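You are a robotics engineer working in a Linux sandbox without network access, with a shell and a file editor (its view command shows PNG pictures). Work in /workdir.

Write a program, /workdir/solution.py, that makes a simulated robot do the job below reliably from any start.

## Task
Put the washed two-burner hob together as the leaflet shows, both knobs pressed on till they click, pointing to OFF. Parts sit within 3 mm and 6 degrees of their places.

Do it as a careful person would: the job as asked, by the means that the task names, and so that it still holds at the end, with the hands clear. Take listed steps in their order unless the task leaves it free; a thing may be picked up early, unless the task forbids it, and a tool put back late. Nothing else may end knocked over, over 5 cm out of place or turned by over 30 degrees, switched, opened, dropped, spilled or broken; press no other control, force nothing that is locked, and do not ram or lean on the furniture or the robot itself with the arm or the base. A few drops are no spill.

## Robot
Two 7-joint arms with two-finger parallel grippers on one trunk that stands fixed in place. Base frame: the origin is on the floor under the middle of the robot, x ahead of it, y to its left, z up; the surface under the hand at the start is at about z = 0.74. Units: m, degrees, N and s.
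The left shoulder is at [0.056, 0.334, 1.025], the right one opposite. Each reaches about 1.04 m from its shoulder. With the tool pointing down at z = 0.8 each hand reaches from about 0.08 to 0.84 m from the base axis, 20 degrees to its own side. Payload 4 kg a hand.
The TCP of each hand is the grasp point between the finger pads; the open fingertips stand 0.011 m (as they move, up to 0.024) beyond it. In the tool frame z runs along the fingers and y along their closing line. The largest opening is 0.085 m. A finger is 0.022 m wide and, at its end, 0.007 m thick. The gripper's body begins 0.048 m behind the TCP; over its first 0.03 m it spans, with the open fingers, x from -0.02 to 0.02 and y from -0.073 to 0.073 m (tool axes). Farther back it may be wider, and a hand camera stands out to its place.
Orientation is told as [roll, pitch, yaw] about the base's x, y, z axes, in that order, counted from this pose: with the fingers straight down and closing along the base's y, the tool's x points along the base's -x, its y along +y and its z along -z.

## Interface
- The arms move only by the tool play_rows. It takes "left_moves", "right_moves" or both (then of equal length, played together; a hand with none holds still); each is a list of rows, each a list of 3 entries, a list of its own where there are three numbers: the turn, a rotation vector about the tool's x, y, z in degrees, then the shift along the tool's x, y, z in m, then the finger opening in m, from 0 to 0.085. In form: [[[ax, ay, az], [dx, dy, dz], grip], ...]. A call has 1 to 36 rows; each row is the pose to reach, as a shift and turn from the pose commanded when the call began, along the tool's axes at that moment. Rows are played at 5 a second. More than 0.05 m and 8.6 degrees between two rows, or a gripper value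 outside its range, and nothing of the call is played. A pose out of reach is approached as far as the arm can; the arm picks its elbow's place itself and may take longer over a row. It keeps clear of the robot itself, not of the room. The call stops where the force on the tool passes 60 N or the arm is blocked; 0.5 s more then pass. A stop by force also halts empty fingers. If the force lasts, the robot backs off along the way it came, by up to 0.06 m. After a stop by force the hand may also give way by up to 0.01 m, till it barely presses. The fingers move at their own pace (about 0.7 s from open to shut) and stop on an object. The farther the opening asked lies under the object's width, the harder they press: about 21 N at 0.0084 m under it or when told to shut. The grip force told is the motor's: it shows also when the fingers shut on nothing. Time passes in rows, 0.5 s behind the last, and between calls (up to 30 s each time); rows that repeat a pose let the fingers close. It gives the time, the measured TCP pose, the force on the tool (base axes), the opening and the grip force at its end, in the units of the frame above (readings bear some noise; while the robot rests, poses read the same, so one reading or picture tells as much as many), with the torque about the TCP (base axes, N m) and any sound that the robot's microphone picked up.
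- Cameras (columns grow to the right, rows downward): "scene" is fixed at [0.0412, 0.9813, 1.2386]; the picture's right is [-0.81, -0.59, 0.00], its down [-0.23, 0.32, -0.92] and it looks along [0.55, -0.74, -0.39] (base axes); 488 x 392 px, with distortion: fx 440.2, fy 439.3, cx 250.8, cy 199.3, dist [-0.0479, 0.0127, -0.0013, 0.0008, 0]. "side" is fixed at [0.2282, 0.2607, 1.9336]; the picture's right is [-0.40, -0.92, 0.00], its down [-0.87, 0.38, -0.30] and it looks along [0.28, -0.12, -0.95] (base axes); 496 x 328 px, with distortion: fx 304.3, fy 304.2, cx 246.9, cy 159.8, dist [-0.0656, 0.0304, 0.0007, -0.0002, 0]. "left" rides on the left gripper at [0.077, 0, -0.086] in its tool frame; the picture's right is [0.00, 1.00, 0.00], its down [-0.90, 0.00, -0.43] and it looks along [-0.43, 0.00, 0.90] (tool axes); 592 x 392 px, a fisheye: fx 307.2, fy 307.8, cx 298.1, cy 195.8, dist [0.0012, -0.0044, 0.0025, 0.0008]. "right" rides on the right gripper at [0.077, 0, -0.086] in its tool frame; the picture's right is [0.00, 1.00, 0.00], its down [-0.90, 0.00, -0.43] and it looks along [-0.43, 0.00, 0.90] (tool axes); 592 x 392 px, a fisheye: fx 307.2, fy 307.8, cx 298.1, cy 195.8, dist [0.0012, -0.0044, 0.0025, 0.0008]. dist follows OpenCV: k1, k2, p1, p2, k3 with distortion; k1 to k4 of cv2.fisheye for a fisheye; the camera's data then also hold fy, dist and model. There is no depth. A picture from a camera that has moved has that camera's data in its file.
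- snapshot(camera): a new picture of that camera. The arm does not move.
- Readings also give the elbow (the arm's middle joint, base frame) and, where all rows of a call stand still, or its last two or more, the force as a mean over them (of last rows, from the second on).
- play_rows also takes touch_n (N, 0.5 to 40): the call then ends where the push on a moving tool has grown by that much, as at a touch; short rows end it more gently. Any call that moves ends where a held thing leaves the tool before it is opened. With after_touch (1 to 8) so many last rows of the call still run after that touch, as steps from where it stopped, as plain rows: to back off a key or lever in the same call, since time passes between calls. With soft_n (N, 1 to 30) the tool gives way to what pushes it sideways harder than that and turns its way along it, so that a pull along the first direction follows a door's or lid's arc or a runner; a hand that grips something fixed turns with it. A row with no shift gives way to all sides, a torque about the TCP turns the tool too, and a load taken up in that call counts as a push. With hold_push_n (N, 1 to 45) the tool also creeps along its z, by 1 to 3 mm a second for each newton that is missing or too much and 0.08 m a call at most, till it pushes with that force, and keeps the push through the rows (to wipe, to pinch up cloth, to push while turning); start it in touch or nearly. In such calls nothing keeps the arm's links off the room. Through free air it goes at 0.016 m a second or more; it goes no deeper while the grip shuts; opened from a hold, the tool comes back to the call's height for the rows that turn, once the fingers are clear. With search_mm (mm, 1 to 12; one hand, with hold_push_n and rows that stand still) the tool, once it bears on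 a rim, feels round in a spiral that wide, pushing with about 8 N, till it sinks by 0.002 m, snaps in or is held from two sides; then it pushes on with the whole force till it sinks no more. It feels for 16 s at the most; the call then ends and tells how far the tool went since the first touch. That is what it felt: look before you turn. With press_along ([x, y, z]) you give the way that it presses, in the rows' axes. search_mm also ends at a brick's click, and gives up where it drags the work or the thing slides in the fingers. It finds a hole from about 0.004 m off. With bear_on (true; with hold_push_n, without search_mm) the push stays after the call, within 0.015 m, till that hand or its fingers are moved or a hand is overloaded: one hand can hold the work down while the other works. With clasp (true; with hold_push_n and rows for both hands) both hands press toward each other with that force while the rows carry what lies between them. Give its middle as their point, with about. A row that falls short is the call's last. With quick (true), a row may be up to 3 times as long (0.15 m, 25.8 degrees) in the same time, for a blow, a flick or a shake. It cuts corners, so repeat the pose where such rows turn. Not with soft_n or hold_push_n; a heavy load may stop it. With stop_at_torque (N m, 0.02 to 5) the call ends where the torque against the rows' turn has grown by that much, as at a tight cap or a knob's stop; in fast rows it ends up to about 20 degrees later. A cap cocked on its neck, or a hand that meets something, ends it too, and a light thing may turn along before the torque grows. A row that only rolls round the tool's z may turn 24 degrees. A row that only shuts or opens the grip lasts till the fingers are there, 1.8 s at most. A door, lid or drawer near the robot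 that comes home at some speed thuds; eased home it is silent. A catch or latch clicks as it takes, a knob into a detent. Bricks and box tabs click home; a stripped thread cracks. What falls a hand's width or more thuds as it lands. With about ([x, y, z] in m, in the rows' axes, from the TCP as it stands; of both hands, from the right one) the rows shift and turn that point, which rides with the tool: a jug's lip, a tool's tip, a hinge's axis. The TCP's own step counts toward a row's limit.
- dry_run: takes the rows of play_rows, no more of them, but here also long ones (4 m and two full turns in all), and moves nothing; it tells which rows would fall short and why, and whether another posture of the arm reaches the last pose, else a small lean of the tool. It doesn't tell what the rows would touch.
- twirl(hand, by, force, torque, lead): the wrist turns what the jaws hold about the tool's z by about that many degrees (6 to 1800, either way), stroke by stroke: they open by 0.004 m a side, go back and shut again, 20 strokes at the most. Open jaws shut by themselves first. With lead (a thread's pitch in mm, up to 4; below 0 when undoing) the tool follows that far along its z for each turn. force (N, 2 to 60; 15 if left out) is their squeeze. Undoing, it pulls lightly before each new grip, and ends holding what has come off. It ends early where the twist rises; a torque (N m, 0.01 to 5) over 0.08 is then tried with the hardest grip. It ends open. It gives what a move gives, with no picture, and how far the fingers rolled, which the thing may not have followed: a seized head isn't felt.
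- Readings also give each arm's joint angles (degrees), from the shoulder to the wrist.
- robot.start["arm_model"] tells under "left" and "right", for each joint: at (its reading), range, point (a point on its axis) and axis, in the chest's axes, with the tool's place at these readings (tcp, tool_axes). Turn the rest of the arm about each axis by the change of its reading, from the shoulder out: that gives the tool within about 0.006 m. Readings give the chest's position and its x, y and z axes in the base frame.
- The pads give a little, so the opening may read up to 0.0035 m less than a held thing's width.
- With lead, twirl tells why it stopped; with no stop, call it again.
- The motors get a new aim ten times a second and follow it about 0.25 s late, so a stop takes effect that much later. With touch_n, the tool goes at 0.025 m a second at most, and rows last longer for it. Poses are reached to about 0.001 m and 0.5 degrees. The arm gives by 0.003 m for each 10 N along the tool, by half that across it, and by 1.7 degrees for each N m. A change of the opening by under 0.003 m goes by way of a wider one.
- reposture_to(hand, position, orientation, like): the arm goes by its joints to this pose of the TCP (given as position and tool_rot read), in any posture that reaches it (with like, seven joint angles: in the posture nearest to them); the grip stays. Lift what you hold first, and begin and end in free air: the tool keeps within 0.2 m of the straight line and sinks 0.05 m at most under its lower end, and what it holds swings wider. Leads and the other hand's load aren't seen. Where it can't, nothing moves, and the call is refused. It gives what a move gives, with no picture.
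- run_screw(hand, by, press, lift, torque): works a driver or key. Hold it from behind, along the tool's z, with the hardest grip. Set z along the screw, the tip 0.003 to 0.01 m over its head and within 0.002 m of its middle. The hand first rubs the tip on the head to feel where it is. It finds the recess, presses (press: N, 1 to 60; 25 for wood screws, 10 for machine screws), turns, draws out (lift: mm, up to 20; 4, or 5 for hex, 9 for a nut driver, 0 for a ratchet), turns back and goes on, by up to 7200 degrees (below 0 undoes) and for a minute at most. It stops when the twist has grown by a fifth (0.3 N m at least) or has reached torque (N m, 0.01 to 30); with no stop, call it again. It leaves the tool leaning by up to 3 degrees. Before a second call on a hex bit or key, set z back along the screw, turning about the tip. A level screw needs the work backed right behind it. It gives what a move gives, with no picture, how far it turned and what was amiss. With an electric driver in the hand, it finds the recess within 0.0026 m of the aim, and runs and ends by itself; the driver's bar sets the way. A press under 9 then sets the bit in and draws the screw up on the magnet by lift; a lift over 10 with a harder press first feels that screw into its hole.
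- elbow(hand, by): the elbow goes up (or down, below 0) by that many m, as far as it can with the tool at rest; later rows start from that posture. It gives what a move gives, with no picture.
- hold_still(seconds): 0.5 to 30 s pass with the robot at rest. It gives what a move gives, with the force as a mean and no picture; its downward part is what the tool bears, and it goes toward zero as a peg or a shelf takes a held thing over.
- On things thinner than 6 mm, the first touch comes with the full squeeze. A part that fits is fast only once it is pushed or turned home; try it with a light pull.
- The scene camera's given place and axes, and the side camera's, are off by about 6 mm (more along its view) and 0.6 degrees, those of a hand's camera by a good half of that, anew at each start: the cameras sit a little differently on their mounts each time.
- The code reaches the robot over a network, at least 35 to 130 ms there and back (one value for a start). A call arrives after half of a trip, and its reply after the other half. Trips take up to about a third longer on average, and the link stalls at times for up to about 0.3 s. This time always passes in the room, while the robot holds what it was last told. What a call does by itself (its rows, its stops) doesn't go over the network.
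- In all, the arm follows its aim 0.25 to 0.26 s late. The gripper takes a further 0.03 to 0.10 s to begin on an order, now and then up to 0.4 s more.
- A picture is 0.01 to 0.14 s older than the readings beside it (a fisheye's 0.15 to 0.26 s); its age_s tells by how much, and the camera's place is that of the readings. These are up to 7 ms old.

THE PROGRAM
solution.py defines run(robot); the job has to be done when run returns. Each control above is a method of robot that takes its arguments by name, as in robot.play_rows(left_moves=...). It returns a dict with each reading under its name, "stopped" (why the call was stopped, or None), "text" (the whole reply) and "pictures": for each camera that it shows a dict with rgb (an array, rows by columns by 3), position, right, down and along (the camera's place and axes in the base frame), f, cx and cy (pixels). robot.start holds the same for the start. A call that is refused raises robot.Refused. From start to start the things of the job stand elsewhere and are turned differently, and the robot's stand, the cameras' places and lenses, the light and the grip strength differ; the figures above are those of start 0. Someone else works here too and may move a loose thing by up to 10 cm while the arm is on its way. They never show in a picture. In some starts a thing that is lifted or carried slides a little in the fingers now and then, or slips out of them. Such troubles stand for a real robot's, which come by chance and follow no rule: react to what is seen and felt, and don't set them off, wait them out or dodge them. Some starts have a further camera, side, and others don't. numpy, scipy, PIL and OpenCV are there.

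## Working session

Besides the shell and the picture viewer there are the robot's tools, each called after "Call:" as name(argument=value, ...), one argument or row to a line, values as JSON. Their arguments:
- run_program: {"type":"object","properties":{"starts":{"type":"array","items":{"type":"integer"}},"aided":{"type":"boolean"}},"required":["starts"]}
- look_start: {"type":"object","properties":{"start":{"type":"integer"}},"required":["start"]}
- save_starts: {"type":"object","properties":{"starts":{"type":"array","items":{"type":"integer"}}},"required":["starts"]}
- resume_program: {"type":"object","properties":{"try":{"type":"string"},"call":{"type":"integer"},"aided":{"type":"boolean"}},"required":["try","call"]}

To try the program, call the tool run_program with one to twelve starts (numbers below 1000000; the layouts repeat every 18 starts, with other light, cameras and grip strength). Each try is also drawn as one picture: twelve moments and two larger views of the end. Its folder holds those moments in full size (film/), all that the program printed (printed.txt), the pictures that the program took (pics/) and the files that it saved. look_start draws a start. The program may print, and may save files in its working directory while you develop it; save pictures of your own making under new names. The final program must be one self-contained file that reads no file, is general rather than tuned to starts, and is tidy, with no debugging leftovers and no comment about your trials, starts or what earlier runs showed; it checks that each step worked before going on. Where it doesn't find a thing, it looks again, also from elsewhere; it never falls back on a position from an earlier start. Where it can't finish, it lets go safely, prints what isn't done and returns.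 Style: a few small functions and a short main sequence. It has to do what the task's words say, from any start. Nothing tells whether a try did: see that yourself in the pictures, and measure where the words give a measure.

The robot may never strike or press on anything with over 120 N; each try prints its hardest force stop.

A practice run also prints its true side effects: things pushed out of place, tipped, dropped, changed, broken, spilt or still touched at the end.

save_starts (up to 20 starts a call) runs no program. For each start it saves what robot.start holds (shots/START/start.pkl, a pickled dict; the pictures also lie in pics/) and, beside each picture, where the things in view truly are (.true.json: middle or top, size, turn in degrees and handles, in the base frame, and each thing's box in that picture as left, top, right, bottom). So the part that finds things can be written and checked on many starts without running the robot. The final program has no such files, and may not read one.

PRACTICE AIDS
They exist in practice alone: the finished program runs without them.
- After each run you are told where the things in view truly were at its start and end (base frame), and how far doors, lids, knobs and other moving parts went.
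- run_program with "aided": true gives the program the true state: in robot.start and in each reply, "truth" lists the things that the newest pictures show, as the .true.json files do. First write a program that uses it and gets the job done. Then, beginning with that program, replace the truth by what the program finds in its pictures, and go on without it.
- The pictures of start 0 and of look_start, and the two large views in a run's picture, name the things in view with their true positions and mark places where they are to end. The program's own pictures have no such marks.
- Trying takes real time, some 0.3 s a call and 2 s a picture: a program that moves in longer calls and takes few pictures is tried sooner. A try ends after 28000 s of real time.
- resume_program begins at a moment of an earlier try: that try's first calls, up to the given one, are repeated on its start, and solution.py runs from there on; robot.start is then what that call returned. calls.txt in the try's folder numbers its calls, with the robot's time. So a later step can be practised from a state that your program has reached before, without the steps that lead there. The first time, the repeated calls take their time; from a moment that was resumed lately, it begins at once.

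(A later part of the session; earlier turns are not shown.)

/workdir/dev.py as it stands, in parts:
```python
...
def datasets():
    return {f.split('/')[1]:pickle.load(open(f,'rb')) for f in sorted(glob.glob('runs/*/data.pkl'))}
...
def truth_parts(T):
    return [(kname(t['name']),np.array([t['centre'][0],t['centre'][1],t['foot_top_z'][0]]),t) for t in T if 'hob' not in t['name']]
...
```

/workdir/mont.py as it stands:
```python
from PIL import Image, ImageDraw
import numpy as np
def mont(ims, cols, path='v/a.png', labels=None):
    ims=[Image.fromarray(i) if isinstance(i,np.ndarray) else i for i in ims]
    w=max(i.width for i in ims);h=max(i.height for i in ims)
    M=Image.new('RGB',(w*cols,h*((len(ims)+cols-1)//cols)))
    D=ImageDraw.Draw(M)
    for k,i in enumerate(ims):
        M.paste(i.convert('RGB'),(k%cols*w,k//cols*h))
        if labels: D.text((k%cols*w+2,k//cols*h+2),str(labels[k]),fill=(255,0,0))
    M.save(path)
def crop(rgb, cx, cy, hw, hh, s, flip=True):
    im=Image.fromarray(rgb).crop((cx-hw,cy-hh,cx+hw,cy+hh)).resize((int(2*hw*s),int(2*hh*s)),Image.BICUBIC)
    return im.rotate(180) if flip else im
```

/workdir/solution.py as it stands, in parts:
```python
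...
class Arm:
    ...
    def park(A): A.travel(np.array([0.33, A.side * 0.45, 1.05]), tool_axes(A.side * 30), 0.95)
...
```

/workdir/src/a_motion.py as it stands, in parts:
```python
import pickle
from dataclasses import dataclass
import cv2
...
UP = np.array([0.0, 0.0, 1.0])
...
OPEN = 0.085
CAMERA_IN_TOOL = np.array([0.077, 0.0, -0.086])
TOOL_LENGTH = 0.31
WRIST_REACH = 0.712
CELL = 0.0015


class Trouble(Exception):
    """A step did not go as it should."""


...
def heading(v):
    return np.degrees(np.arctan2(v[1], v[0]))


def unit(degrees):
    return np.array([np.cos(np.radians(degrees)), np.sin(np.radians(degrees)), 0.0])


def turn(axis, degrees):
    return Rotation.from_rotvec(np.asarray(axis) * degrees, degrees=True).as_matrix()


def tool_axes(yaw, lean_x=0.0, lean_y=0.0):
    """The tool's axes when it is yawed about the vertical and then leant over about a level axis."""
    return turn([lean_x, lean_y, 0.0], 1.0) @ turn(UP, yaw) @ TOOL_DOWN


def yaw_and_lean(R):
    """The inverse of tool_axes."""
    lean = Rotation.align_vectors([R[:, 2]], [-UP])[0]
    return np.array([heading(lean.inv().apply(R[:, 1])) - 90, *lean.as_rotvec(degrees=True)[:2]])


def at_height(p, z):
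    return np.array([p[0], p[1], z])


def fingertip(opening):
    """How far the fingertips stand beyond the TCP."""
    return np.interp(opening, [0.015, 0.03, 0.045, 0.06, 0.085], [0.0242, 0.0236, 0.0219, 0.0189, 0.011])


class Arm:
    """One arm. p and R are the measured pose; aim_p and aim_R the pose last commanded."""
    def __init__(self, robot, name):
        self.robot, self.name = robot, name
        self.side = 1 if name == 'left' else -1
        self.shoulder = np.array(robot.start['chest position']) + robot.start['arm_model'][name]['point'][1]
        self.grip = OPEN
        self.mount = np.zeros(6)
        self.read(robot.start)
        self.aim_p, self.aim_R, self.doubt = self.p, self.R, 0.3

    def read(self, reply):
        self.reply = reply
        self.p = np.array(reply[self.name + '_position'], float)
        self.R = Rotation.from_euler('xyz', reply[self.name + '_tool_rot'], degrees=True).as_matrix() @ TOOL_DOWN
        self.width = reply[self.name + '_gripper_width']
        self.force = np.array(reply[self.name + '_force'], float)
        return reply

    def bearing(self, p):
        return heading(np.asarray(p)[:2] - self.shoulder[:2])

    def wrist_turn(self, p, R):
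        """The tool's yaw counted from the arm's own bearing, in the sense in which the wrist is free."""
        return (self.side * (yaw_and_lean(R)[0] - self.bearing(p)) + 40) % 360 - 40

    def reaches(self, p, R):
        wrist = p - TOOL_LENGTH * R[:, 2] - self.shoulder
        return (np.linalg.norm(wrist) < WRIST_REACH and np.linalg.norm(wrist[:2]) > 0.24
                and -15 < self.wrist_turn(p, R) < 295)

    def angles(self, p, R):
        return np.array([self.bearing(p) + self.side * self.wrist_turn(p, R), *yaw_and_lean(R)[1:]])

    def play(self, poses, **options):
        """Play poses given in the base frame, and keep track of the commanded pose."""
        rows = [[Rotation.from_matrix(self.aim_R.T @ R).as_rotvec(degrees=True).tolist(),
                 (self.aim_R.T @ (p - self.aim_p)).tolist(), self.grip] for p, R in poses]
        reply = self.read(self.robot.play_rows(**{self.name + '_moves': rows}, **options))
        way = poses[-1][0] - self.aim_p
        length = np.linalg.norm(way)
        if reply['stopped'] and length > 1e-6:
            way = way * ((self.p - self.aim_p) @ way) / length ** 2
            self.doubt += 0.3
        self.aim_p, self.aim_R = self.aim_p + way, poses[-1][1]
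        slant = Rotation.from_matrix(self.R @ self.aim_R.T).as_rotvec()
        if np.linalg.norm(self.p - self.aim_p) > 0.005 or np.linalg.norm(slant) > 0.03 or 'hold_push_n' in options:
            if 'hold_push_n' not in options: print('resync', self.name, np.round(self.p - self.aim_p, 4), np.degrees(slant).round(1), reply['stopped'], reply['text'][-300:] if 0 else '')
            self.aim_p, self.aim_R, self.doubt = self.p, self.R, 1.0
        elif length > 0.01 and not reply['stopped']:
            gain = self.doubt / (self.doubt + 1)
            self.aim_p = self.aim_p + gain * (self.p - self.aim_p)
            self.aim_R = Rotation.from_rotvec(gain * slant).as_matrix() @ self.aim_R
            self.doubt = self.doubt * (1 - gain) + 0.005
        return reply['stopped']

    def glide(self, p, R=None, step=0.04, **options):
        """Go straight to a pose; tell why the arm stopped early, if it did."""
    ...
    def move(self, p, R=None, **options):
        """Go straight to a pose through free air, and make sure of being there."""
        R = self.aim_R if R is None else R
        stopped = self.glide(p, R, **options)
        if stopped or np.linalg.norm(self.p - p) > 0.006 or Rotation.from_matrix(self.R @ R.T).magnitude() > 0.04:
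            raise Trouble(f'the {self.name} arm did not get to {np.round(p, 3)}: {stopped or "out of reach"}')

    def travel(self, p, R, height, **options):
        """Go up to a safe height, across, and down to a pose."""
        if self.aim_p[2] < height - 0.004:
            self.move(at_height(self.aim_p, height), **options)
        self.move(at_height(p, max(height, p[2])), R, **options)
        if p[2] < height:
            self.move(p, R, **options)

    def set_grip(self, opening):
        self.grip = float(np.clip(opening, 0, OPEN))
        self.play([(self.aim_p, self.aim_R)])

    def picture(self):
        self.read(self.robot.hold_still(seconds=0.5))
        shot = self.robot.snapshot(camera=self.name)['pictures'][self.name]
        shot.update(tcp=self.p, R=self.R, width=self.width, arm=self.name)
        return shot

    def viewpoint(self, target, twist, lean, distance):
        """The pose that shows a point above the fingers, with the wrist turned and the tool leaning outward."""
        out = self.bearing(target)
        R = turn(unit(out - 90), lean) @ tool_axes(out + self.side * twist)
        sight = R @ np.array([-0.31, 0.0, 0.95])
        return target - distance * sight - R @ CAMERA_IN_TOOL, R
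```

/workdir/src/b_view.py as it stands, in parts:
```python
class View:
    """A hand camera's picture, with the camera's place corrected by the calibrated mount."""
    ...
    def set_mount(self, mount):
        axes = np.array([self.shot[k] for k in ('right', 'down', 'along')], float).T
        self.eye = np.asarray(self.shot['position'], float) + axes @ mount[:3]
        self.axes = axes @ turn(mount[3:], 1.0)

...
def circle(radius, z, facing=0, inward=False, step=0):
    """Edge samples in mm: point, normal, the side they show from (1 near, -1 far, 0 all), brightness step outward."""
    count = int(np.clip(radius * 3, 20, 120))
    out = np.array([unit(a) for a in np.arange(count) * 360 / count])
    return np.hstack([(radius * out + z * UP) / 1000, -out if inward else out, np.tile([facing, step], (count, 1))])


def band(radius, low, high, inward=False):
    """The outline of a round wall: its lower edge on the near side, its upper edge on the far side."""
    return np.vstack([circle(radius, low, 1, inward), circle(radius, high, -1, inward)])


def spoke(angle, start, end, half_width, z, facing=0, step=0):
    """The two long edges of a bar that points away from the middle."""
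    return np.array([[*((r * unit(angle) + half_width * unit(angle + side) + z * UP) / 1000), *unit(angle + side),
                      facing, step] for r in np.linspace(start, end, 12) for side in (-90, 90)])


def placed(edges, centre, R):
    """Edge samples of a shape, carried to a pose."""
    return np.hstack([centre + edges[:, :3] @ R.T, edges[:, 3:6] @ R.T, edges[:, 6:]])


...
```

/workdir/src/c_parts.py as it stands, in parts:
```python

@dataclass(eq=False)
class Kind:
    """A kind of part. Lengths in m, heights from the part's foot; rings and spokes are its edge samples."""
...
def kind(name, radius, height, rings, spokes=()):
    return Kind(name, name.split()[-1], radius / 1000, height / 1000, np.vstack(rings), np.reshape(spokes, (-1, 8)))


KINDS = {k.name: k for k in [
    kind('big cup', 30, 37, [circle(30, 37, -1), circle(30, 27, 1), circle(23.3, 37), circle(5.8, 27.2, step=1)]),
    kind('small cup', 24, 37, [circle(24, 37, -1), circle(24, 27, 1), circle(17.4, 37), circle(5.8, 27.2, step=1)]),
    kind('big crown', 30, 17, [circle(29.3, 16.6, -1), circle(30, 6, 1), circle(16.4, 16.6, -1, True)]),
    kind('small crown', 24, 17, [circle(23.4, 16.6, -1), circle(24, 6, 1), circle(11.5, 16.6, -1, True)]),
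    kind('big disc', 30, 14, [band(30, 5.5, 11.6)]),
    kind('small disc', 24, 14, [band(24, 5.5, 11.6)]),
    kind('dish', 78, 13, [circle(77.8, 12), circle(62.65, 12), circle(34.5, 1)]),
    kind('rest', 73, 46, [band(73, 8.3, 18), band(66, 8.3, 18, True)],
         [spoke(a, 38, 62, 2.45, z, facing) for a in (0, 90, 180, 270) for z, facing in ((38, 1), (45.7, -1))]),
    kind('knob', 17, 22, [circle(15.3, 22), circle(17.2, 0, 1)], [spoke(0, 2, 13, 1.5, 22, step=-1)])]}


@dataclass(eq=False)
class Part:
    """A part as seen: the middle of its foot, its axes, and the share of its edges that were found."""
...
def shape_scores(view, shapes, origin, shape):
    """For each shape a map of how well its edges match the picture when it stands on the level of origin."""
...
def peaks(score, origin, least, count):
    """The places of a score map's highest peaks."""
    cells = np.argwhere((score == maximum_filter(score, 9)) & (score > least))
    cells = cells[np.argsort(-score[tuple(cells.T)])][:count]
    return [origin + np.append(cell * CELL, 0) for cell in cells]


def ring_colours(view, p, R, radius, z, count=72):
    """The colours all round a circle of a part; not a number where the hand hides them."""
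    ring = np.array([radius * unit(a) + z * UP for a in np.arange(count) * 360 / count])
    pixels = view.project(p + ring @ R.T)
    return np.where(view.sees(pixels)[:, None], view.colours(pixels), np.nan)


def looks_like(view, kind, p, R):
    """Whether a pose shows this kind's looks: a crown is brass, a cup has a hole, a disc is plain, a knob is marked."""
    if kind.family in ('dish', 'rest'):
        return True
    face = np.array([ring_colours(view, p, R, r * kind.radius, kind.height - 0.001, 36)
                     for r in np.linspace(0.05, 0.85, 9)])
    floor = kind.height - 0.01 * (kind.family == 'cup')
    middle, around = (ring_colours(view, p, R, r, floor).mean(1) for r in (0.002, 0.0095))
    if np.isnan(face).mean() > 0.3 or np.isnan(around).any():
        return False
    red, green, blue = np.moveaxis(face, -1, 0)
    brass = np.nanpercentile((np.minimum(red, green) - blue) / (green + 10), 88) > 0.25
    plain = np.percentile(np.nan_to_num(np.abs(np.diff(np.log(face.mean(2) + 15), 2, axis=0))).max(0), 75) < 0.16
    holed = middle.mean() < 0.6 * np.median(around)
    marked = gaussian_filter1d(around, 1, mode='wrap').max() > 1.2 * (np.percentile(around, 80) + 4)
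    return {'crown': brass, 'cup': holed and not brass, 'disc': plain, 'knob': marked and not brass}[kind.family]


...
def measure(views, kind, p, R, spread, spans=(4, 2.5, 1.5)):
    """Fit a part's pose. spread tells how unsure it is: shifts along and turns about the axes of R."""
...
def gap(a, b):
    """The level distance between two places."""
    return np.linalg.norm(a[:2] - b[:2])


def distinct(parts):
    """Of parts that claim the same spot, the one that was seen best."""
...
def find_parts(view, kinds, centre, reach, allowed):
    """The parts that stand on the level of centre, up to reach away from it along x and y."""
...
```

View /workdir/v/a.png

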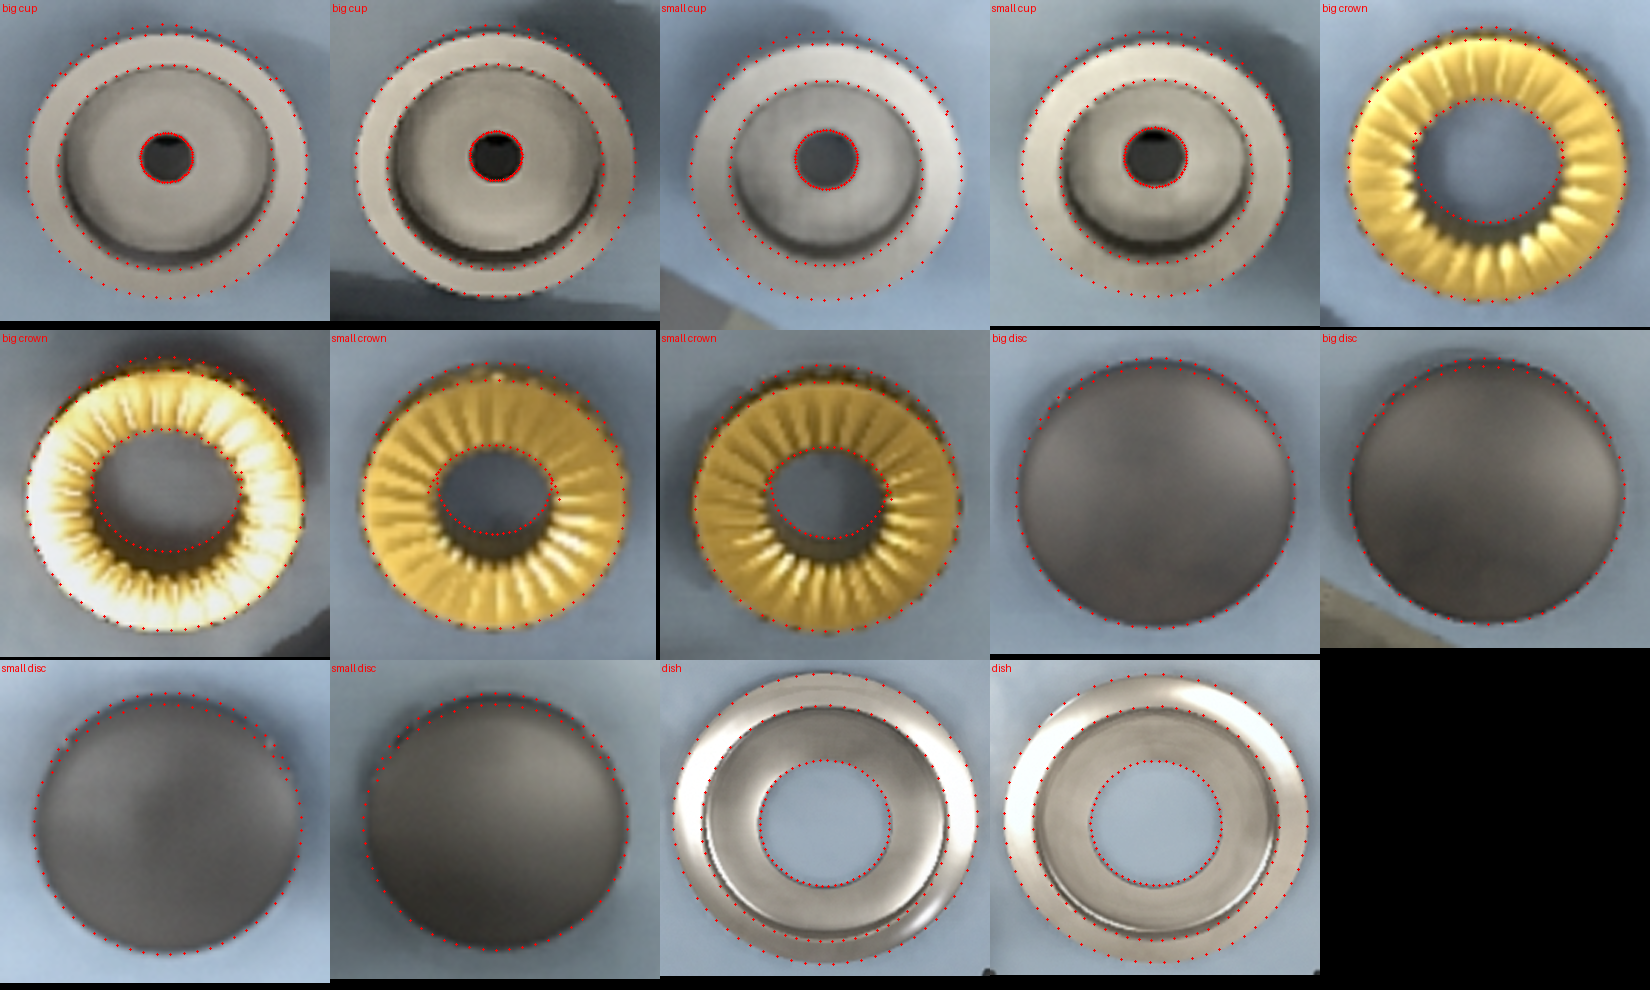

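```bash
cd /workdir && python - <<'E'
s=open('src/c_parts.py').read()
a=s.index('KINDS = {');b=s.index('@dataclass(eq=False)\nclass Part')
s=s[:a]+'''KINDS = {k.name: k for k in [
    kind('big cup', 30, 37, [circle(30, 37), circle(30, 27, 1), circle(23.3, 36.4), circle(5.8, 27.2, step=1)]),
    kind('small cup', 24, 37, [circle(24, 37), circle(24, 27, 1), circle(17.3, 36.4), circle(5.8, 27.2, step=1)]),
    kind('big crown', 30, 17, [circle(29.1, 16.7), circle(29.85, 6, 1), circle(16.5, 16.6, -1, True)]),
    kind('small crown', 24, 17, [circle(23.15, 16.7), circle(23.85, 6, 1), circle(11.55, 16.6, -1, True)]),
    kind('big disc', 30, 14, [band(30, 5.5, 11.6)]),
    kind('small disc', 24, 14, [band(24, 5.5, 11.6)]),
    kind('dish', 78, 13, [band(77.85, 11, 12), circle(62.55, 12), circle(34.55, 1)]),
    kind('rest', 73, 46, [band(73, 8.3, 18), band(66, 8.3, 18, True)],
         [spoke(a, 38, 62, 2.45, z, facing) for a in (0, 90, 180, 270) for z, facing in ((38, 1), (45.7, -1))]),
    kind('knob', 17, 22, [circle(14.5, 22, 1, step=-1), circle(15.2, 22, -1), circle(17.7, 0, 1)],
         [spoke(0, 2, 13, 1.62, 22.2, step=-1)])]}


'''+s[b:]
s=s.replace('''    brass = np.nanpercentile((np.minimum(red, green) - blue) / (green + 10), 88) > 0.25
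''','''    yellow = (np.minimum(red, green) - blue) / (green + 10)
    brass, grey = np.nanpercentile(yellow, 88) > 0.25, abs(np.nanmedian(yellow) - 0.05) < 0.11
''').replace("'disc': plain,","'disc': plain and grey,").replace("'disc': plain and grey, 'knob'","'disc': plain and grey,\n            'knob'")
open('src/c_parts.py','w').write(s)
s=open('src/a_motion.py').read()
s=s.replace('''    lean = Rotation.align_vectors([R[:, 2]], [-UP])[0]
    return np.array([heading(lean.inv().apply(R[:, 1])) - 90, *lean.as_rotvec(degrees=True)[:2]])
''','''    axis = np.array([R[1, 2], -R[0, 2]])
    lean = axis / max(np.linalg.norm(axis), 1e-9) * slant(-R)
    return np.array([heading([R[1, 1] - R[0, 0], -R[0, 1] - R[1, 0]]), *lean])
''')
s=s.replace('''def tool_axes(''','''def slant(R):
    """The angle between the z axis of R and the vertical."""
    return np.degrees(np.arctan2(np.hypot(R[0, 2], R[1, 2]), R[2, 2]))


def tool_axes(''',1)
s=s.replace("slant = Rotation","askew = Rotation").replace("norm(slant)","norm(askew)").replace("gain * slant","gain * askew").replace("np.degrees(slant)","np.degrees(askew)")
open('src/a_motion.py','w').write(s)
E
cat > src/d_hob.py <<'E'


WELL_RIM = circle(65.85, 0, step=1)
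SOCKETS = {'big': np.vstack([circle(23.55, -18.15, step=-1), circle(20.05, -18.15, step=1)]),
           'small': np.vstack([circle(19.55, -18.15, step=-1), circle(16.0, -18.15, step=1)])}
WASHER = band(12, 0, 2)


class Hob:
    """The hob's frame: midway between the wells on the top plate, x to the back, y to the left."""

    def __init__(self, p, yaw, big_side=1):
        self.p, self.yaw, self.R, self.big_side = np.asarray(p, float), yaw, turn(UP, yaw), big_side
        self.table = self.p[2] - HOB_HEIGHT

    def point(self, local):
        return self.p + self.R @ local

    def local(self, p):
        return (p - self.p) @ self.R

    def size(self, side):
        return 'big' if side == self.big_side else 'small'

    def edges(self, details=True):
        """The edge samples of the bare hob."""
        edges = [placed(WELL_RIM, self.point(WELL * [1, side, 1]), self.R) for side in (1, -1)]
        for side in (1, -1) * details:
            edges.append(placed(SOCKETS[self.size(side)], self.point(WELL * [1, side, 1]), self.R))
            edges.append(placed(WASHER, self.point(STEM * [1, side, 1]), self.R))
        return np.vstack(edges)


def find_hob(views):
    """The hob, told by its two dark wells, or None."""
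    origin, shape = np.array([0.25, -0.6, TABLE + HOB_HEIGHT]), (500, 800)
    score = np.max([shape_scores(view, [WELL_RIM], origin, shape)[0] for view in views], 0)

    def is_dark_inside(p):
        tones = [[ring_colours(view, p, np.eye(3), r, 0).mean(1) for r in (0.04, 0.058, 0.074)] for view in views]
        return any(np.mean(np.maximum(inner, middle) < 0.7 * outer) > 0.7 for inner, middle, outer in tones)

    wells = [p for p in peaks(score, origin, 0.2, 20) if is_dark_inside(p)]
    fits = [fit(views, lambda x: Hob(x[:3], x[3]).edges(False), [*(a + b) / 2, heading(a - b) - 90],
                [0.005, 0.005, 0.005, 2], (8, 5, 3))
            for a in wells for b in wells if a[1] > b[1] and abs(gap(a, b) - 2 * WELL[1]) < 0.02]
    if fits:
        x = max(fits, key=lambda result: result[1])[0]
        return Hob(x[:3], x[3])


def calibrate(shots, hob):
    """Fit the camera's mount and the hob's pose together, to pictures of the wells taken from several sides."""
    views = [View(shot, np.zeros(6)) for shot in shots]

    def refine(x, big_side, details, spans):
        def model(x):
            for view in views:
                view.set_mount(x[:6])
            return Hob(x[6:9], x[9], big_side).edges(details)

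        return (*fit(views, model, x, [0.004] * 3 + [0.5] * 3 + [0.005] * 3 + [1], spans), big_side)

    rough = refine([*np.zeros(6), *hob.p, hob.yaw], 1, False, (14, 8, 4, 2))[0]
    x, share, big_side = max((refine(rough, side, True, (3, 2, 1.5)) for side in (1, -1)), key=lambda result: result[1])
    return x[:6], Hob(x[6:9], x[9], big_side), share
E
sed -i 's/^CELL = 0.0015/CELL = 0.0015\nTABLE = 0.74\nHOB_HEIGHT = 0.066\nWELL = np.array([0.0, 0.135, 0.0])\nSTEM = np.array([-0.134, 0.05, 0.0])/' src/a_motion.py
cat > t9.py <<'E'
exec(open('dev.py').read())
import time
for a in np.random.RandomState(0).uniform(-40,40,(3,3))*[4,1,1]: print(a,yaw_and_lean(tool_axes(*a)))
D=datasets(); C=pickle.load(open('cal.pkl','rb'))
for run,d in D.items():
  hob=np.array([t for t in d['truth'] if 'hob' in t['name']][0]['centre'])
  for arm in('left','right'):
    if (run,arm) not in C: continue
    t0=time.time()
    sv=[s for k,s in d.items() if k.startswith(arm+'_survey')]
    H=find_hob([View(s,np.zeros(6)) for s in sv]); t1=time.time()
    if H is None: print(run,arm,'none'); continue
    m,H2,sh=calibrate(sv+[s for k,s in d.items() if k[:-1]==arm+'_cal' and k[-1]!='3'],H)
    c=np.array(C[run,arm])
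    print(run,arm,(H.p-c[6:9])*1000,round(H.yaw,1),'|',(m[:3]-c[:3])*1000,m[3:]-c[3:6],(H2.p-c[6:9])*1000,H2.big_side,round(sh,2),round(t1-t0,1),round(time.time()-t1,1))
E
python t9.py
```

```text
[15.62 17.22  8.22] [15.62 17.22  8.22]
[14.36 -6.11 11.67] [14.36 -6.11 11.67]
[-19.97  31.34  37.09] [-19.97  31.34  37.09]
008_start0 left [-2.26 -2.61 -0.04] -0.1 | [ 0.11 -0.32  0.59] [ 0.   -0.01 -0.03] [ 0.19 -0.02 -0.77] 1 0.94 0.6 0.6
008_start0 right none
008_start15 left [ 3.52 -1.22 -5.17] 0.1 | [ 0.11 -0.1   0.09] [-0.02 -0.03  0.02] [-0.05 -0.07 -0.19] 1 0.93 0.7 0.5
008_start15 right [ 4.27  0.03 -0.07] -0.3 | [-0.03  0.19 -0.27] [-0.    0.02 -0.03] [-0.15  0.    0.44] 1 0.93 0.5 0.4
009_start13 left [-3.02 -8.25 -2.64] -0.2 | [ 0.19  0.08 -0.2 ] [ 0.   -0.05 -0.  ] [-0.03 -0.08  0.12] 1 0.95 0.5 0.4
009_start13 right [ 2.56  3.22 -3.25] 0.1 | [ 0.06  0.3  -0.16] [ 0.04 -0.    0.03] [0.01 0.01 0.31] 1 0.94 0.5 0.4
009_start14 left [-4.04  2.06 -0.93] 0.0 | [ 0.05  0.24 -0.32] [ 0.03 -0.01 -0.05] [-0.03 -0.04  0.21] 1 0.87 0.5 0.4
009_start14 right [-0.16 -2.47 -2.84] 0.1 | [ 0.01  0.24 -0.29] [ 0.03  0.   -0.02] [-0.19 -0.05  0.26] 1 0.91 0.5 0.4
009_start4 left [-1.57 -4.45 -0.32] 0.1 | [-0.07  0.08 -0.19] [-0.01  0.01 -0.03] [ 0.03 -0.03  0.24] 1 0.93 0.6 0.4
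009_start6 left [ 7.13 -2.86 -6.92] -0.2 | [-0.09 -0.32  0.26] [-0.05  0.03 -0.01] [ 0.18 -0.03 -0.23] 1 0.93 0.6 0.4
009_start6 right [-0.68 -1.31  5.16] -0.0 | [-0.14 -0.42  0.62] [-0.02  0.03  0.06] [ 0.24  0.1  -0.7 ] 1 0.89 0.6 0.4
```

```bash
cd /workdir && cat > src/e_plan.py <<'E'


@dataclass
class Handling:
    """How a family of parts is gripped and seated, in m: the fingertips' height over the part's foot, the width
    between the pads (0 for the diameter), the tool's largest lean in degrees, the foot's final height over the
    hob's top, and how far above that the part first meets its seat."""
    tip: float
    width: float
    lean: float
    seat: float
    entry: float


HANDLING = {'cup': Handling(0.023, 0, 24, -0.030, 0.012),
            'dish': Handling(0.008, 0.017, 16, -0.011, 0.018),
            'crown': Handling(0.0065, 0, 24, 0.001, 0.006),
            'disc': Handling(0.0055, 0, 16, 0.013, 0.005),
            'rest': Handling(0.029, 0.005, 40, -0.006, 0.014),
            'knob': Handling(0.009, 0.0316, 16, 0.002, 0.010)}


@dataclass(eq=False)
class Grasp:
    """A way to take a part: the arm, the tool's pose, the opening to come with, and the part's axes on its seat."""
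    arm: Arm
    p: np.ndarray
    R: np.ndarray
    opening: float
    final: np.ndarray


def grip_width(kind):
    return HANDLING[kind.family].width or 2 * kind.radius


def grip_poses(part):
    """Tool poses that grip a part, with their lean: round its middle, on a dish's rim or on a rest's arm."""
    family = part.kind.family
    handling = HANDLING[family]
    for yaw in range(0, 360, 90 if family == 'rest' else 15):
        upright = part.R @ tool_axes(yaw)
        spots = {'dish': [0.0695 * upright[:, 1], -0.0695 * upright[:, 1]], 'rest': [-0.055 * upright[:, 0]]}
        for spot in spots.get(family, [0]):
            for lean in np.arange(-handling.lean, handling.lean + 1, 8):
                R = upright @ turn([0, 1, 0], lean)
                yield part.p + spot + handling.tip * part.R[:, 2] - fingertip(grip_width(part.kind)) * R[:, 2], R, lean


def hand_spheres(opening):
    """The hand as spheres in the tool's frame: x, y, z and radius."""
    half, tip = opening / 2, fingertip(opening)
    finger = [(0.007, half + 0.004, tip - 0.004, 0.004), (0.005, half + 0.007, tip - 0.013, 0.007),
              (0.005, half + 0.007, tip - 0.03, 0.007), (0.007, half + 0.02, tip - 0.052, 0.013),
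              (0.006, 0.03 + 0.66 * half, -0.066, 0.015)]
    return np.array([(a * x, b * y, z, r) for x, y, z, r in finger for a in (-1, 1) for b in (-1, 1)]
                    + [(0, 0, -0.095, 0.045), (0, 0, -0.17, 0.05), (0, 0, -0.25, 0.055), (*CAMERA_IN_TOOL, 0.028)])


def clearance(p, R, opening, hob, others):
    """The least room between the hand and the hob, the leaflet that stands behind it, and other parts."""
    spheres = hand_spheres(opening)
    centres = p + spheres[:, :3] @ R.T
    x, y, z = hob.local(centres).T
    gaps = [[np.abs(x + 0.02) - 0.147, np.abs(y) - 0.25, z],
            [0.89 * (0.16 - x) + 0.45 * (z + HOB_HEIGHT), np.abs(y) - 0.27, z - 0.2]]
    gaps += [[np.linalg.norm((centres - other.p)[:, :2], axis=1) - other.kind.radius,
              centres[:, 2] - other.p[2] - other.kind.height] for other in others]
    return min(np.min(np.linalg.norm(np.maximum(sides, 0), axis=0) - spheres[:, 3]) for sides in gaps)


def plan_grasp(arms, part, seat, turns, others):
    """The easiest way to take a part to the seat given in the hob's frame, where it may end in any of the turns."""
    best, best_cost = None, np.inf
    opening = min(grip_width(part.kind) + 0.02, OPEN)
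    for arm in arms:
        hob = arm.hob
        target = hob.point(seat)
        for p, R, lean in grip_poses(part):
            cost = (arm.strain(p, R) + arm.strain(p + (hob.p[2] + CLEAR - part.p[2]) * UP, R) + (lean / 16) ** 2
                    + 0.002 * abs(arm.wrist_turn(p, R) - arm.wrist_turn(arm.p, arm.R)) + 2 * abs(target[1] - arm.shoulder[1]))
            if cost < best_cost:
                cost += max(0.0, 3 - clearance(p, R, opening, hob, others) / 0.005) ** 3
            for angle in turns if cost < best_cost else []:
                final = hob.R @ turn(UP, angle)
                spin = final @ part.R.T
                there, axes = target + spin @ (p - part.p), spin @ R
                total = (cost + arm.strain(there, axes) + arm.strain(there + (CLEAR - seat[2]) * UP, axes)
                         + 0.003 * abs(arm.wrist_turn(there, axes) - arm.wrist_turn(p, R)))
                if total < best_cost:
                    best, best_cost = Grasp(arm, p, R, opening, final), total
    if best: best.cost = best_cost  # DEBUG
    return best
E
python - <<'E'
s=open('/workdir/src/a_motion.py').read()
a=s.index('    def reaches(');b=s.index('    def angles(')
s=s[:a]+'''    def strain(self, p, R):
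        """How near a pose is to the arm's limits: 0 when at ease, infinite when out of reach."""
        wrist = p - TOOL_LENGTH * R[:, 2] - self.shoulder
        twist = self.wrist_turn(p, R)
        margins = np.array([(WRIST_REACH - np.linalg.norm(wrist)) / 0.03, (np.hypot(*wrist[:2]) - 0.24) / 0.06,
                            (twist + 15) / 30, (295 - twist) / 30])
        return np.inf if margins.min() < 0 else 3 * np.sum(np.maximum(1 - margins, 0) ** 2)

'''+s[b:]
s=s.replace("STEM = np.array([-0.134, 0.05, 0.0])","STEM = np.array([-0.134, 0.05, 0.0])\nCLEAR = 0.055")
open('/workdir/src/a_motion.py','w').write(s)
E
cat > t10.py <<'E'
exec(open('dev.py').read())
import json,time
class Rb: pass
for st in range(18):
    S=pickle.load(open(f'shots/{st}/start.pkl','rb')); rb=Rb(); rb.start=S
    T={}
    for f in glob.glob(f'shots/{st}/pics/*.true.json'):
        j=json.load(open(f)); j=j if isinstance(j,list) else j.get('things',j)
        for t in j: T[t['name'],tuple(t['centre'])]=t
    T=list(T.values())
    hc=[t for t in T if 'hob' in t['name']][0]['centre']
    arms=[Arm(rb,'left'),Arm(rb,'right')]
    for a in arms: a.hob=Hob([hc[0]+0.02,hc[1],0.806],0)
    parts=[Part(KINDS[n],q,turn(UP,t['yaw']+(90 if n=='knob' else 45)),1) for n,q,t in truth_parts(T)]
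    out=[]; t0=time.time(); n0=len(parts)
    for fam in HANDLING:
      for side in (1,-1):
        c=[p for p in parts if p.kind.name in (fam,arms[0].hob.size(side)+' '+fam)]
        if not c: continue
        part=max(c,key=lambda p:side*p.p[1]); parts.remove(part)
        seat=(STEM if fam=='knob' else WELL)*[1,side,1]+HANDLING[fam].seat*UP
        turns={'knob':[0],'rest':[45,135,225,315]}.get(fam,range(0,360,15))
        g=plan_grasp(arms,part,seat,turns,parts)
        if g is None: out.append(f'{fam}:NONE'); continue
        cl=clearance(g.p,g.R,g.opening,g.arm.hob,parts)
        out.append(f"{fam[:2]}{'' if g.arm.side==side else '!'} l{slant(-g.R):.0f} c{cl*1000:.0f} {g.cost:.1f}")
    print(st,n0,' | '.join(out),round(time.time()-t0))
E
python t10.py
```

```text
0 12 cu l0 c78 0.2 | cu l8 c38 1.2 | di l0 c162 0.2 | di l0 c74 0.7 | cr l0 c24 0.2 | cr! l16 c23 1.7 | di l0 c13 0.3 | di l8 c65 1.0 | re l24 c34 4.1 | re l8 c139 1.3 | kn l8 c18 0.7 | kn! l0 c41 1.0 1
1 12 cu l8 c24 0.7 | cu l0 c21 0.4 | di l0 c69 0.5 | di l0 c95 0.4 | cr l8 c27 0.7 | cr l0 c36 0.4 | di l8 c88 0.7 | di l0 c19 0.4 | re l16 c92 1.9 | re l24 c202 2.9 | kn l8 c18 1.4 | kn l0 c16 0.9 1
2 12 cu l0 c21 0.3 | cu l0 c39 0.6 | di l0 c63 0.3 | di l0 c94 0.6 | cr l0 c26 0.3 | cr l0 c27 0.6 | di l0 c53 0.3 | di l0 c56 0.6 | re l8 c53 1.3 | re l0 c131 0.9 | kn l0 c30 0.9 | kn l0 c18 1.1 1
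3 12 cu l0 c30 0.2 | cu l8 c23 1.2 | di l0 c101 0.2 | di l0 c122 0.7 | cr l8 c16 0.4 | cr! l16 c37 1.7 | di l0 c43 0.2 | di l8 c53 1.0 | re l40 c134 8.9 | re l16 c155 2.1 | kn l0 c17 0.4 | kn! l0 c35 1.0 1
4 12 cu l0 c19 0.5 | cu l8 c42 0.7 | di l0 c16 0.5 | di l0 c46 0.4 | cr l0 c26 0.5 | cr l0 c21 0.4 | di l0 c87 0.5 | di l0 c101 0.4 | re l0 c136 0.8 | re l8 c122 0.9 | kn! l0 c14 1.2 | kn l0 c25 0.7 1
5 12 cu l0 c17 0.2 | cu l8 c64 0.9 | di l0 c113 0.2 | di l0 c74 0.7 | cr l0 c14 0.3 | cr! l8 c57 1.0 | di l0 c16 0.3 | di l0 c118 0.7 | re l16 c52 1.7 | re l8 c121 1.2 | kn l0 c19 1.0 | kn! l0 c24 0.8 1
6 12 cu l0 c34 0.3 | cu l0 c17 0.6 | di l0 c153 0.3 | di l0 c85 0.6 | cr l0 c13 0.4 | cr l0 c14 0.6 | di l0 c16 0.4 | di l0 c28 0.6 | re l0 c174 0.6 | re l0 c143 0.9 | kn l0 c17 1.0 | kn! l0 c24 0.7 1
7 12 cu l0 c23 0.3 | cu l8 c20 0.8 | di l0 c86 0.3 | di l0 c93 0.6 | cr l0 c39 0.3 | cr l8 c15 0.8 | di l0 c76 0.3 | di l8 c107 0.8 | re l24 c47 3.9 | re l24 c103 3.1 | kn l0 c15 1.0 | kn! l0 c20 0.9 1
8 12 cu l0 c36 0.4 | cu l8 c17 0.7 | di l0 c113 0.4 | di l0 c79 0.5 | cr l0 c19 0.4 | cr l8 c14 0.7 | di l0 c67 0.4 | di l8 c76 0.7 | re l32 c153 4.9 | re l16 c135 1.7 | kn l0 c15 0.6 | kn l0 c35 1.0 1
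9 12 cu l0 c26 0.5 | cu l0 c29 0.4 | di l0 c127 0.5 | di l0 c85 0.4 | cr l0 c15 0.5 | cr l0 c20 0.4 | di l0 c35 0.5 | di l0 c23 0.4 | re l8 c134 1.1 | re l0 c138 0.9 | kn! l0 c13 1.1 | kn! l0 c14 1.2 1
10 12 cu l0 c27 0.4 | cu l8 c37 0.7 | di l0 c79 0.4 | di l0 c93 0.5 | cr l0 c33 0.4 | cr l8 c22 0.7 | di l0 c64 0.4 | di l8 c68 0.7 | re l16 c160 1.6 | re l8 c118 1.1 | kn l0 c16 0.6 | kn l0 c55 1.0 1
11 12 cu l8 c28 0.6 | cu l0 c30 0.5 | di l0 c81 0.4 | di l0 c105 0.5 | cr l0 c14 0.4 | cr l0 c16 0.5 | di l8 c18 0.8 | di l8 c36 0.7 | re l0 c143 0.6 | re l0 c89 0.8 | kn l0 c13 0.8 | kn l0 c19 0.6 1
12 12 cu l0 c18 0.4 | cu l0 c19 0.5 | di l0 c70 0.4 | di l0 c84 0.5 | cr l0 c24 0.4 | cr l0 c29 0.5 | di l0 c24 0.5 | di l0 c62 0.5 | re l0 c61 0.8 | re l8 c92 1.0 | kn l0 c19 0.6 | kn l0 c44 1.0 1
13 12 cu l8 c17 0.3 | cu! l0 c20 0.6 | di l0 c64 0.1 | di l0 c96 0.8 | cr l8 c17 0.3 | cr! l0 c13 0.7 | di l0 c57 0.1 | di! l8 c71 0.9 | re l8 c129 0.6 | re l16 c122 2.0 | kn l0 c28 0.3 | kn! l0 c50 0.5 0
14 12 cu l0 c27 0.4 | cu l0 c24 0.6 | di l0 c35 0.4 | di l0 c91 0.5 | cr l0 c36 0.4 | cr l0 c23 0.5 | di l0 c81 0.4 | di l0 c88 0.5 | re l24 c23 3.9 | re l8 c148 1.2 | kn l0 c16 0.6 | kn! l0 c76 1.1 1
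15 12 cu l8 c30 0.7 | cu l0 c21 0.4 | di l0 c83 0.5 | di l0 c189 0.4 | cr l8 c22 0.7 | cr l0 c17 0.4 | di l8 c63 0.7 | di l0 c19 0.5 | re l16 c51 2.0 | re l40 c13 7.4 | kn! l0 c20 0.9 | kn l0 c23 0.7 1
16 12 cu l0 c36 0.4 | cu l0 c18 0.6 | di l0 c99 0.3 | di l0 c112 0.6 | cr l0 c16 0.3 | cr l0 c31 0.6 | di l0 c56 0.4 | di l0 c58 0.6 | re l8 c82 1.0 | re l16 c43 2.0 | kn l0 c14 1.1 | kn l0 c27 1.2 1
17 12 cu l0 c35 0.3 | cu l0 c23 0.6 | di l0 c15 0.3 | di l0 c130 0.6 | cr l0 c14 0.3 | cr l0 c16 0.6 | di l0 c29 0.3 | di l0 c24 0.5 | re l16 c125 1.6 | re l16 c113 2.0 | kn l0 c22 1.0 | kn l0 c15 0.8 1
```

```bash
cd /workdir && sed -i "s/'rest': Handling(0.029, 0.005, 40/'rest': Handling(0.029, 0.005, 48/" src/e_plan.py && python - <<'E'
s=open('/workdir/src/a_motion.py').read()
s=s.replace('''    def set_grip(''','''    def park(self):
        """Go to the arm's own side, out of the other's way, and into its usual posture."""
        self.grip = OPEN
        self.glide(np.array([min(self.aim_p[0], 0.6), self.aim_p[1], max(self.aim_p[2], 1.0)]))
        self.read(self.robot.reposture_to(hand=self.name, position=[0.33, self.side * 0.5, 1.05],
                                          orientation=[0, 0, self.side * 90], like=[-60, 18, -60, 95, 14, 78, 90]))
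        self.aim_p, self.aim_R, self.doubt, self.parked = self.p, self.R, 1.0, True
        note('park', self.name, self.p, self.reply[self.name + '_joint angles'], self.reply['stopped'])  # DEBUG

    def set_grip(''')
s=s.replace("        self.mount = np.zeros(6)\n","        self.mount, self.hob, self.parked = np.zeros(6), None, False\n")
s=s.replace("        way = poses[-1][0] - self.aim_p\n","        self.parked = False\n        way = poses[-1][0] - self.aim_p\n")
a=s.index("            if 'hold_push_n' not in options: print");b=s.index("\n",a)
s=s[:a]+"            if 'hold_push_n' not in options: note('resync', self.name, (self.p - self.aim_p) * 1000, np.degrees(askew), reply['stopped'])  # DEBUG"+s[b:]
s=s.replace("import pickle\n","import pickle  # DEBUG\n")
s=s.replace('''        return shot
''','''        LOG.append(dict(shot, mount=self.mount, tag=TAG[0], t=self.reply['time_s']))  # DEBUG
        return shot

    def look(self):
        return View(self.picture(), self.mount)
''')
s=s.replace('''        self.reply = reply
''','''        self.reply = reply
        NOW[0] = reply['time_s']  # DEBUG
        if reply.get('truth'): TRUTH[0] = reply['truth']  # DEBUG
''')
s=s.replace('''

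class Trouble''','''
LOG, TAG, NOW, TRUTH = [], [''], [0], [None]  # DEBUG
def note(*a): print(f'[{NOW[0]:.0f}s #{len(LOG)}]', *[np.array2string(x, precision=3 if 0 < np.abs(x).max() < 1.5 else 1, suppress_small=True) if isinstance(x, np.ndarray) else round(float(x), 3) if isinstance(x, (float, np.floating)) else x for x in a])  # DEBUG


class Trouble''')
s=s.replace('''    def viewpoint(self, target, twist, lean, distance):
        """The pose that shows a point above the fingers, with the wrist turned and the tool leaning outward."""
        out = self.bearing(target)
        R = turn(unit(out - 90), lean) @ tool_axes(out + self.side * twist)
        sight = R @ np.array([-0.31, 0.0, 0.95])
        return target - distance * sight - R @ CAMERA_IN_TOOL, R''','''    def viewpoint(self, target, twist, lean, distance):
        """The pose that shows a point above the fingers, with the wrist turned, leaning outward at least by lean."""
        out = self.bearing(target)
        for lean in range(lean, 50, 5):
            R = turn(unit(out - 90), lean) @ tool_axes(out + self.side * twist)
            p = target - R @ (CAMERA_IN_TOOL + distance * np.array([-0.31, 0.0, 0.95]))
            if self.strain(p, R) < 2:
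                break
        return p, R''')
open('/workdir/src/a_motion.py','w').write(s)
E
cat > src/f_job.py <<'E'


class Bench:
    """The two arms, the parts that lie about, and the parts that are seated (in the hob's frame)."""

    def __init__(self, robot):
        self.arms = [Arm(robot, 'left'), Arm(robot, 'right')]
        self.loose, self.seated = [], {}

    def use(self, arm):
        for other in self.arms:
            if other is not arm and not other.parked:
                other.park()

    def survey_pictures(self, arm, shift=0.0):
        self.use(arm)
        shots = []
        for x, y, lean in ((0.42, 0.45, 0), (0.68, 0.45, -12), (0.68, 0.15, -12), (0.42, 0.13, 0)):
            arm.travel(np.array([x - shift, arm.side * (y + shift), 1.05]), tool_axes(arm.side * 20, 0, lean), 1.0)
            shots.append(arm.picture())
        return shots

    def get_bearings(self):
        """Look over the table, find the hob, calibrate both hand cameras on its wells, and list the parts."""
        for arm in self.arms:
            arm.park()
        for shift in (0.0, 0.08):
            shots = {arm: self.survey_pictures(arm, shift) for arm in self.arms}
            hob = find_hob([View(shot, np.zeros(6)) for arm in self.arms for shot in shots[arm]])
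            if hob:
                break
        else:
            raise Trouble('the hob was not found')
        for arm in self.arms[::-1]:
            self.use(arm)
            close = []
            for twist, lean in ((10, 15), (90, 25), (180, 5), (270, 15)):
                arm.travel(*arm.viewpoint(hob.point(WELL * arm.side), twist, lean, 0.2), hob.p[2] + CLEAR + 0.02)
                close.append(arm.picture())
            arm.mount, arm.hob, share = calibrate(shots[arm] + close, hob)
            note('cal', arm.name, arm.mount * ([1000] * 3 + [1] * 3), arm.hob.p * 1000, arm.hob.yaw, arm.hob.big_side, share)  # DEBUG
            if share < 0.6:
                raise Trouble(f'the {arm.name} camera could not be calibrated')
        self.loose = distinct([part for arm in self.arms for shot in shots[arm]
                               for part in self.parts_in(arm, View(shot, arm.mount), shot['tcp'] + [0.05, 0, 0], 0.36)])
        for part in self.loose: note('  seen', part.kind.name, part.p, part.share)  # DEBUG

    def parts_in(self, arm, view, centre, reach):
        """The loose parts that a picture shows on the table."""
        def on_table(p):
            x, y, _ = arm.hob.local(p)
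            return x < -0.167 or abs(y) > 0.25

        return find_parts(view, KINDS.values(), at_height(centre, arm.hob.table), reach, on_table)

    def go(self, arm, p, R):
        """Travel above everything on the hob, and round the front of the leaflet."""
        self.use(arm)
        height = max(p[2], min(arm.aim_p[2], 0.95))
        start, end = arm.hob.local(arm.aim_p), arm.hob.local(p)
        if abs(start[1] - end[1]) > 0.1:
            for x, y, _ in (start, end):
                if x > 0.06:
                    arm.travel(at_height(arm.hob.point([0.03, y, 0]), height), arm.aim_R if y == start[1] else R, height)
        arm.travel(p, R, height)

    def approach(self, kind, side, seat, turns):
        """Bring a hand over a part of this kind and make sure that it lies there. Gives the part and the grasp."""
        for _ in range(6):
            choice = [part for part in self.loose if part.kind is kind]
            if not choice:
                raise Trouble(f'no {kind.name} was found')
            part = max(choice, key=lambda part: side * part.p[1])
            grasp = plan_grasp(self.arms, part, seat, turns, [other for other in self.loose if other is not part])
            if not grasp:
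                raise Trouble(f'the {kind.name} is out of reach')
            arm = grasp.arm
            above = grasp.p + (arm.hob.p[2] + CLEAR - part.p[2]) * UP
            if looked is arm and np.linalg.norm(above - arm.p) < 0.02 if _ else False:
                return part, grasp
            arm.grip = OPEN
            self.go(arm, above, grasp.R)
            view, looked = arm.look(), arm
            seen = self.parts_in(arm, view, part.p, 0.2)
            note('look', kind.name, arm.name, part.p, [(q.kind.name, round(float(q.share), 2), round(gap(q.p, part.p) * 1000)) for q in seen])  # DEBUG
            self.loose = seen + [old for old in self.loose if old is not part
                                 and all(gap(old.p, new.p) > 0.03 for new in seen)]
        raise Trouble(f'the {kind.name} keeps moving')

    def pick(self, part, grasp):
        """Grip a part and lift it clear. Gives its pose in the tool's frame."""
        arm = grasp.arm
        lift = (arm.hob.p[2] + CLEAR - part.p[2]) * UP
        arm.grip = grasp.opening
        arm.move(grasp.p + lift, grasp.R)
        arm.move(grasp.p + 0.05 * UP)
        stopped = arm.glide(grasp.p, step=0.005, touch_n=4)
        note('down', stopped, (arm.p - grasp.p) * 1000, 'lean', slant(-grasp.R), 'twist', arm.wrist_turn(grasp.p, grasp.R))  # DEBUG
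        if np.linalg.norm(arm.p - grasp.p) > 0.003:
            raise Trouble(f'the fingers met something on the way down to the {part.kind.name}')
        held = Part(part.kind, (part.p - arm.p) @ arm.R, arm.R.T @ part.R, part.share)
        arm.set_grip(0)
        note('grip', arm.width * 1000, arm.force)  # DEBUG
        if abs(arm.width - grip_width(part.kind)) > 0.004:
            raise Trouble(f'the fingers did not get hold of the {part.kind.name}')
        self.loose.remove(part)
        arm.move(grasp.p + lift, step=0.02)
        return held

    def in_hand(self, arm, held):
        """Measure anew how a part lies in the fingers."""
        view = arm.look()
        p, R = arm.p + arm.R @ held.p, arm.R @ held.R
        part = measure([view], held.kind, p, R, [0.002, 0.002, 0.002, 3, 3, 5 if len(held.kind.spokes) else 0.01], (8, 5, 3, 2, 1.5))
        note('in hand', (part.p - p) @ arm.R * 1000, Rotation.from_matrix(arm.R.T @ part.R @ R.T @ arm.R).as_rotvec(degrees=True), part.share, 'w', arm.width * 1000)  # DEBUG
        LOG[-1].update(part=(part.kind.name, part.p, part.R), guess=(p, R))  # DEBUG
        if part.share < 0.5:
            raise Trouble(f'the {held.kind.name} is not seen in the fingers')
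        return Part(held.kind, (part.p - arm.p) @ arm.R, arm.R.T @ part.R, part.share)

    def place(self, grasp, held, seat):
        """Carry a part over its seat, lower it in and let go."""
        arm, handling = grasp.arm, HANDLING[held.kind.family]
        target = arm.hob.point(seat)

        def tool_pose(rise):
            R = grasp.final @ held.R.T
            return target + rise * UP - R @ held.p, R

        def miss():
            return arm.p + arm.R @ held.p - target

        self.go(arm, *tool_pose(CLEAR - seat[2]))
        held = self.in_hand(arm, held)
        arm.move(*tool_pose(handling.entry + 0.008), step=0.02)
        note('above', miss() * 1000)  # DEBUG
        arm.move(arm.aim_p - miss() + (handling.entry + 0.003) * UP)
        note('above', miss() * 1000)  # DEBUG
        stopped = arm.glide(arm.aim_p - miss() - 0.004 * UP, step=0.002, touch_n=6)
        note('seat', stopped, miss() * 1000, arm.force, arm.reply.get('sound'))  # DEBUG
        if held.kind.family == 'knob':
            arm.play([(arm.aim_p, arm.aim_R)] * 5, hold_push_n=25, search_mm=3)
            note('press', miss() * 1000, arm.force, arm.reply['text'])  # DEBUG
        arm.set_grip(grip_width(held.kind) + 0.014)
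        arm.move(arm.aim_p + 0.012 * UP, step=0.006)
        arm.move(tool_pose(CLEAR - seat[2])[0])
        arm.set_grip(OPEN)

    def check(self, arm, kind, seat, final):
        """Look at a part on its seat. Gives it as it lies."""
        view = arm.look()
        target = arm.hob.point(seat)
        part = measure([view], kind, target, final, [0.002, 0.002, 0.002, 3, 3, 5 if len(kind.spokes) else 0.01], (6, 4, 2, 1.5))
        note('check', (part.p - target) * 1000, Rotation.from_matrix(part.R @ final.T).as_rotvec(degrees=True), part.share)  # DEBUG
        LOG[-1].update(part=(part.kind.name, part.p, part.R), guess=(target, final))  # DEBUG
        for t in TRUTH[0] or []:  # DEBUG
            if gap(np.array(t['centre']), target) < 0.03 and kind.family in t['name']: note('   truth', t)  # DEBUG
        return part

    def fit_part(self, family, side):
        kind = KINDS.get(family) or KINDS[f'{self.arms[0].hob.size(side)} {family}']
        TAG[0] = f'{kind.name} {side}'; note('=====', TAG[0])  # DEBUG
        seat = (STEM if family == 'knob' else WELL) * [1, side, 1] + HANDLING[family].seat * UP
        turns = {'knob': [0], 'rest': [45, 135, 225, 315]}.get(family, range(0, 360, 15))
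        part, grasp = self.approach(kind, side, seat, turns)
        self.place(grasp, self.pick(part, grasp), seat)
        self.check(grasp.arm, kind, seat, grasp.final)


def run(robot):
    bench = Bench(robot)
    try:
        bench.get_bearings()
        for family in HANDLING:
            for side in (1, -1):
                bench.fit_part(family, side)
        for arm in bench.arms:
            arm.park()
    except Trouble as trouble:
        print(trouble)
    finally:  # DEBUG
        pickle.dump(LOG, open('log.pkl', 'wb'))  # DEBUG
E
cat > build.sh <<'E'
#!/bin/bash
cd /workdir
if [ "$1" = final ]; then cat src/*.py | grep -v '# DEBUG' > solution.py; else cat src/*.py > solution.py; fi
python -c "import ast;ast.parse(open('solution.py').read())" && wc -l solution.py
E
chmod +x build.sh; ./build.sh
```

```text
824 solution.py
```

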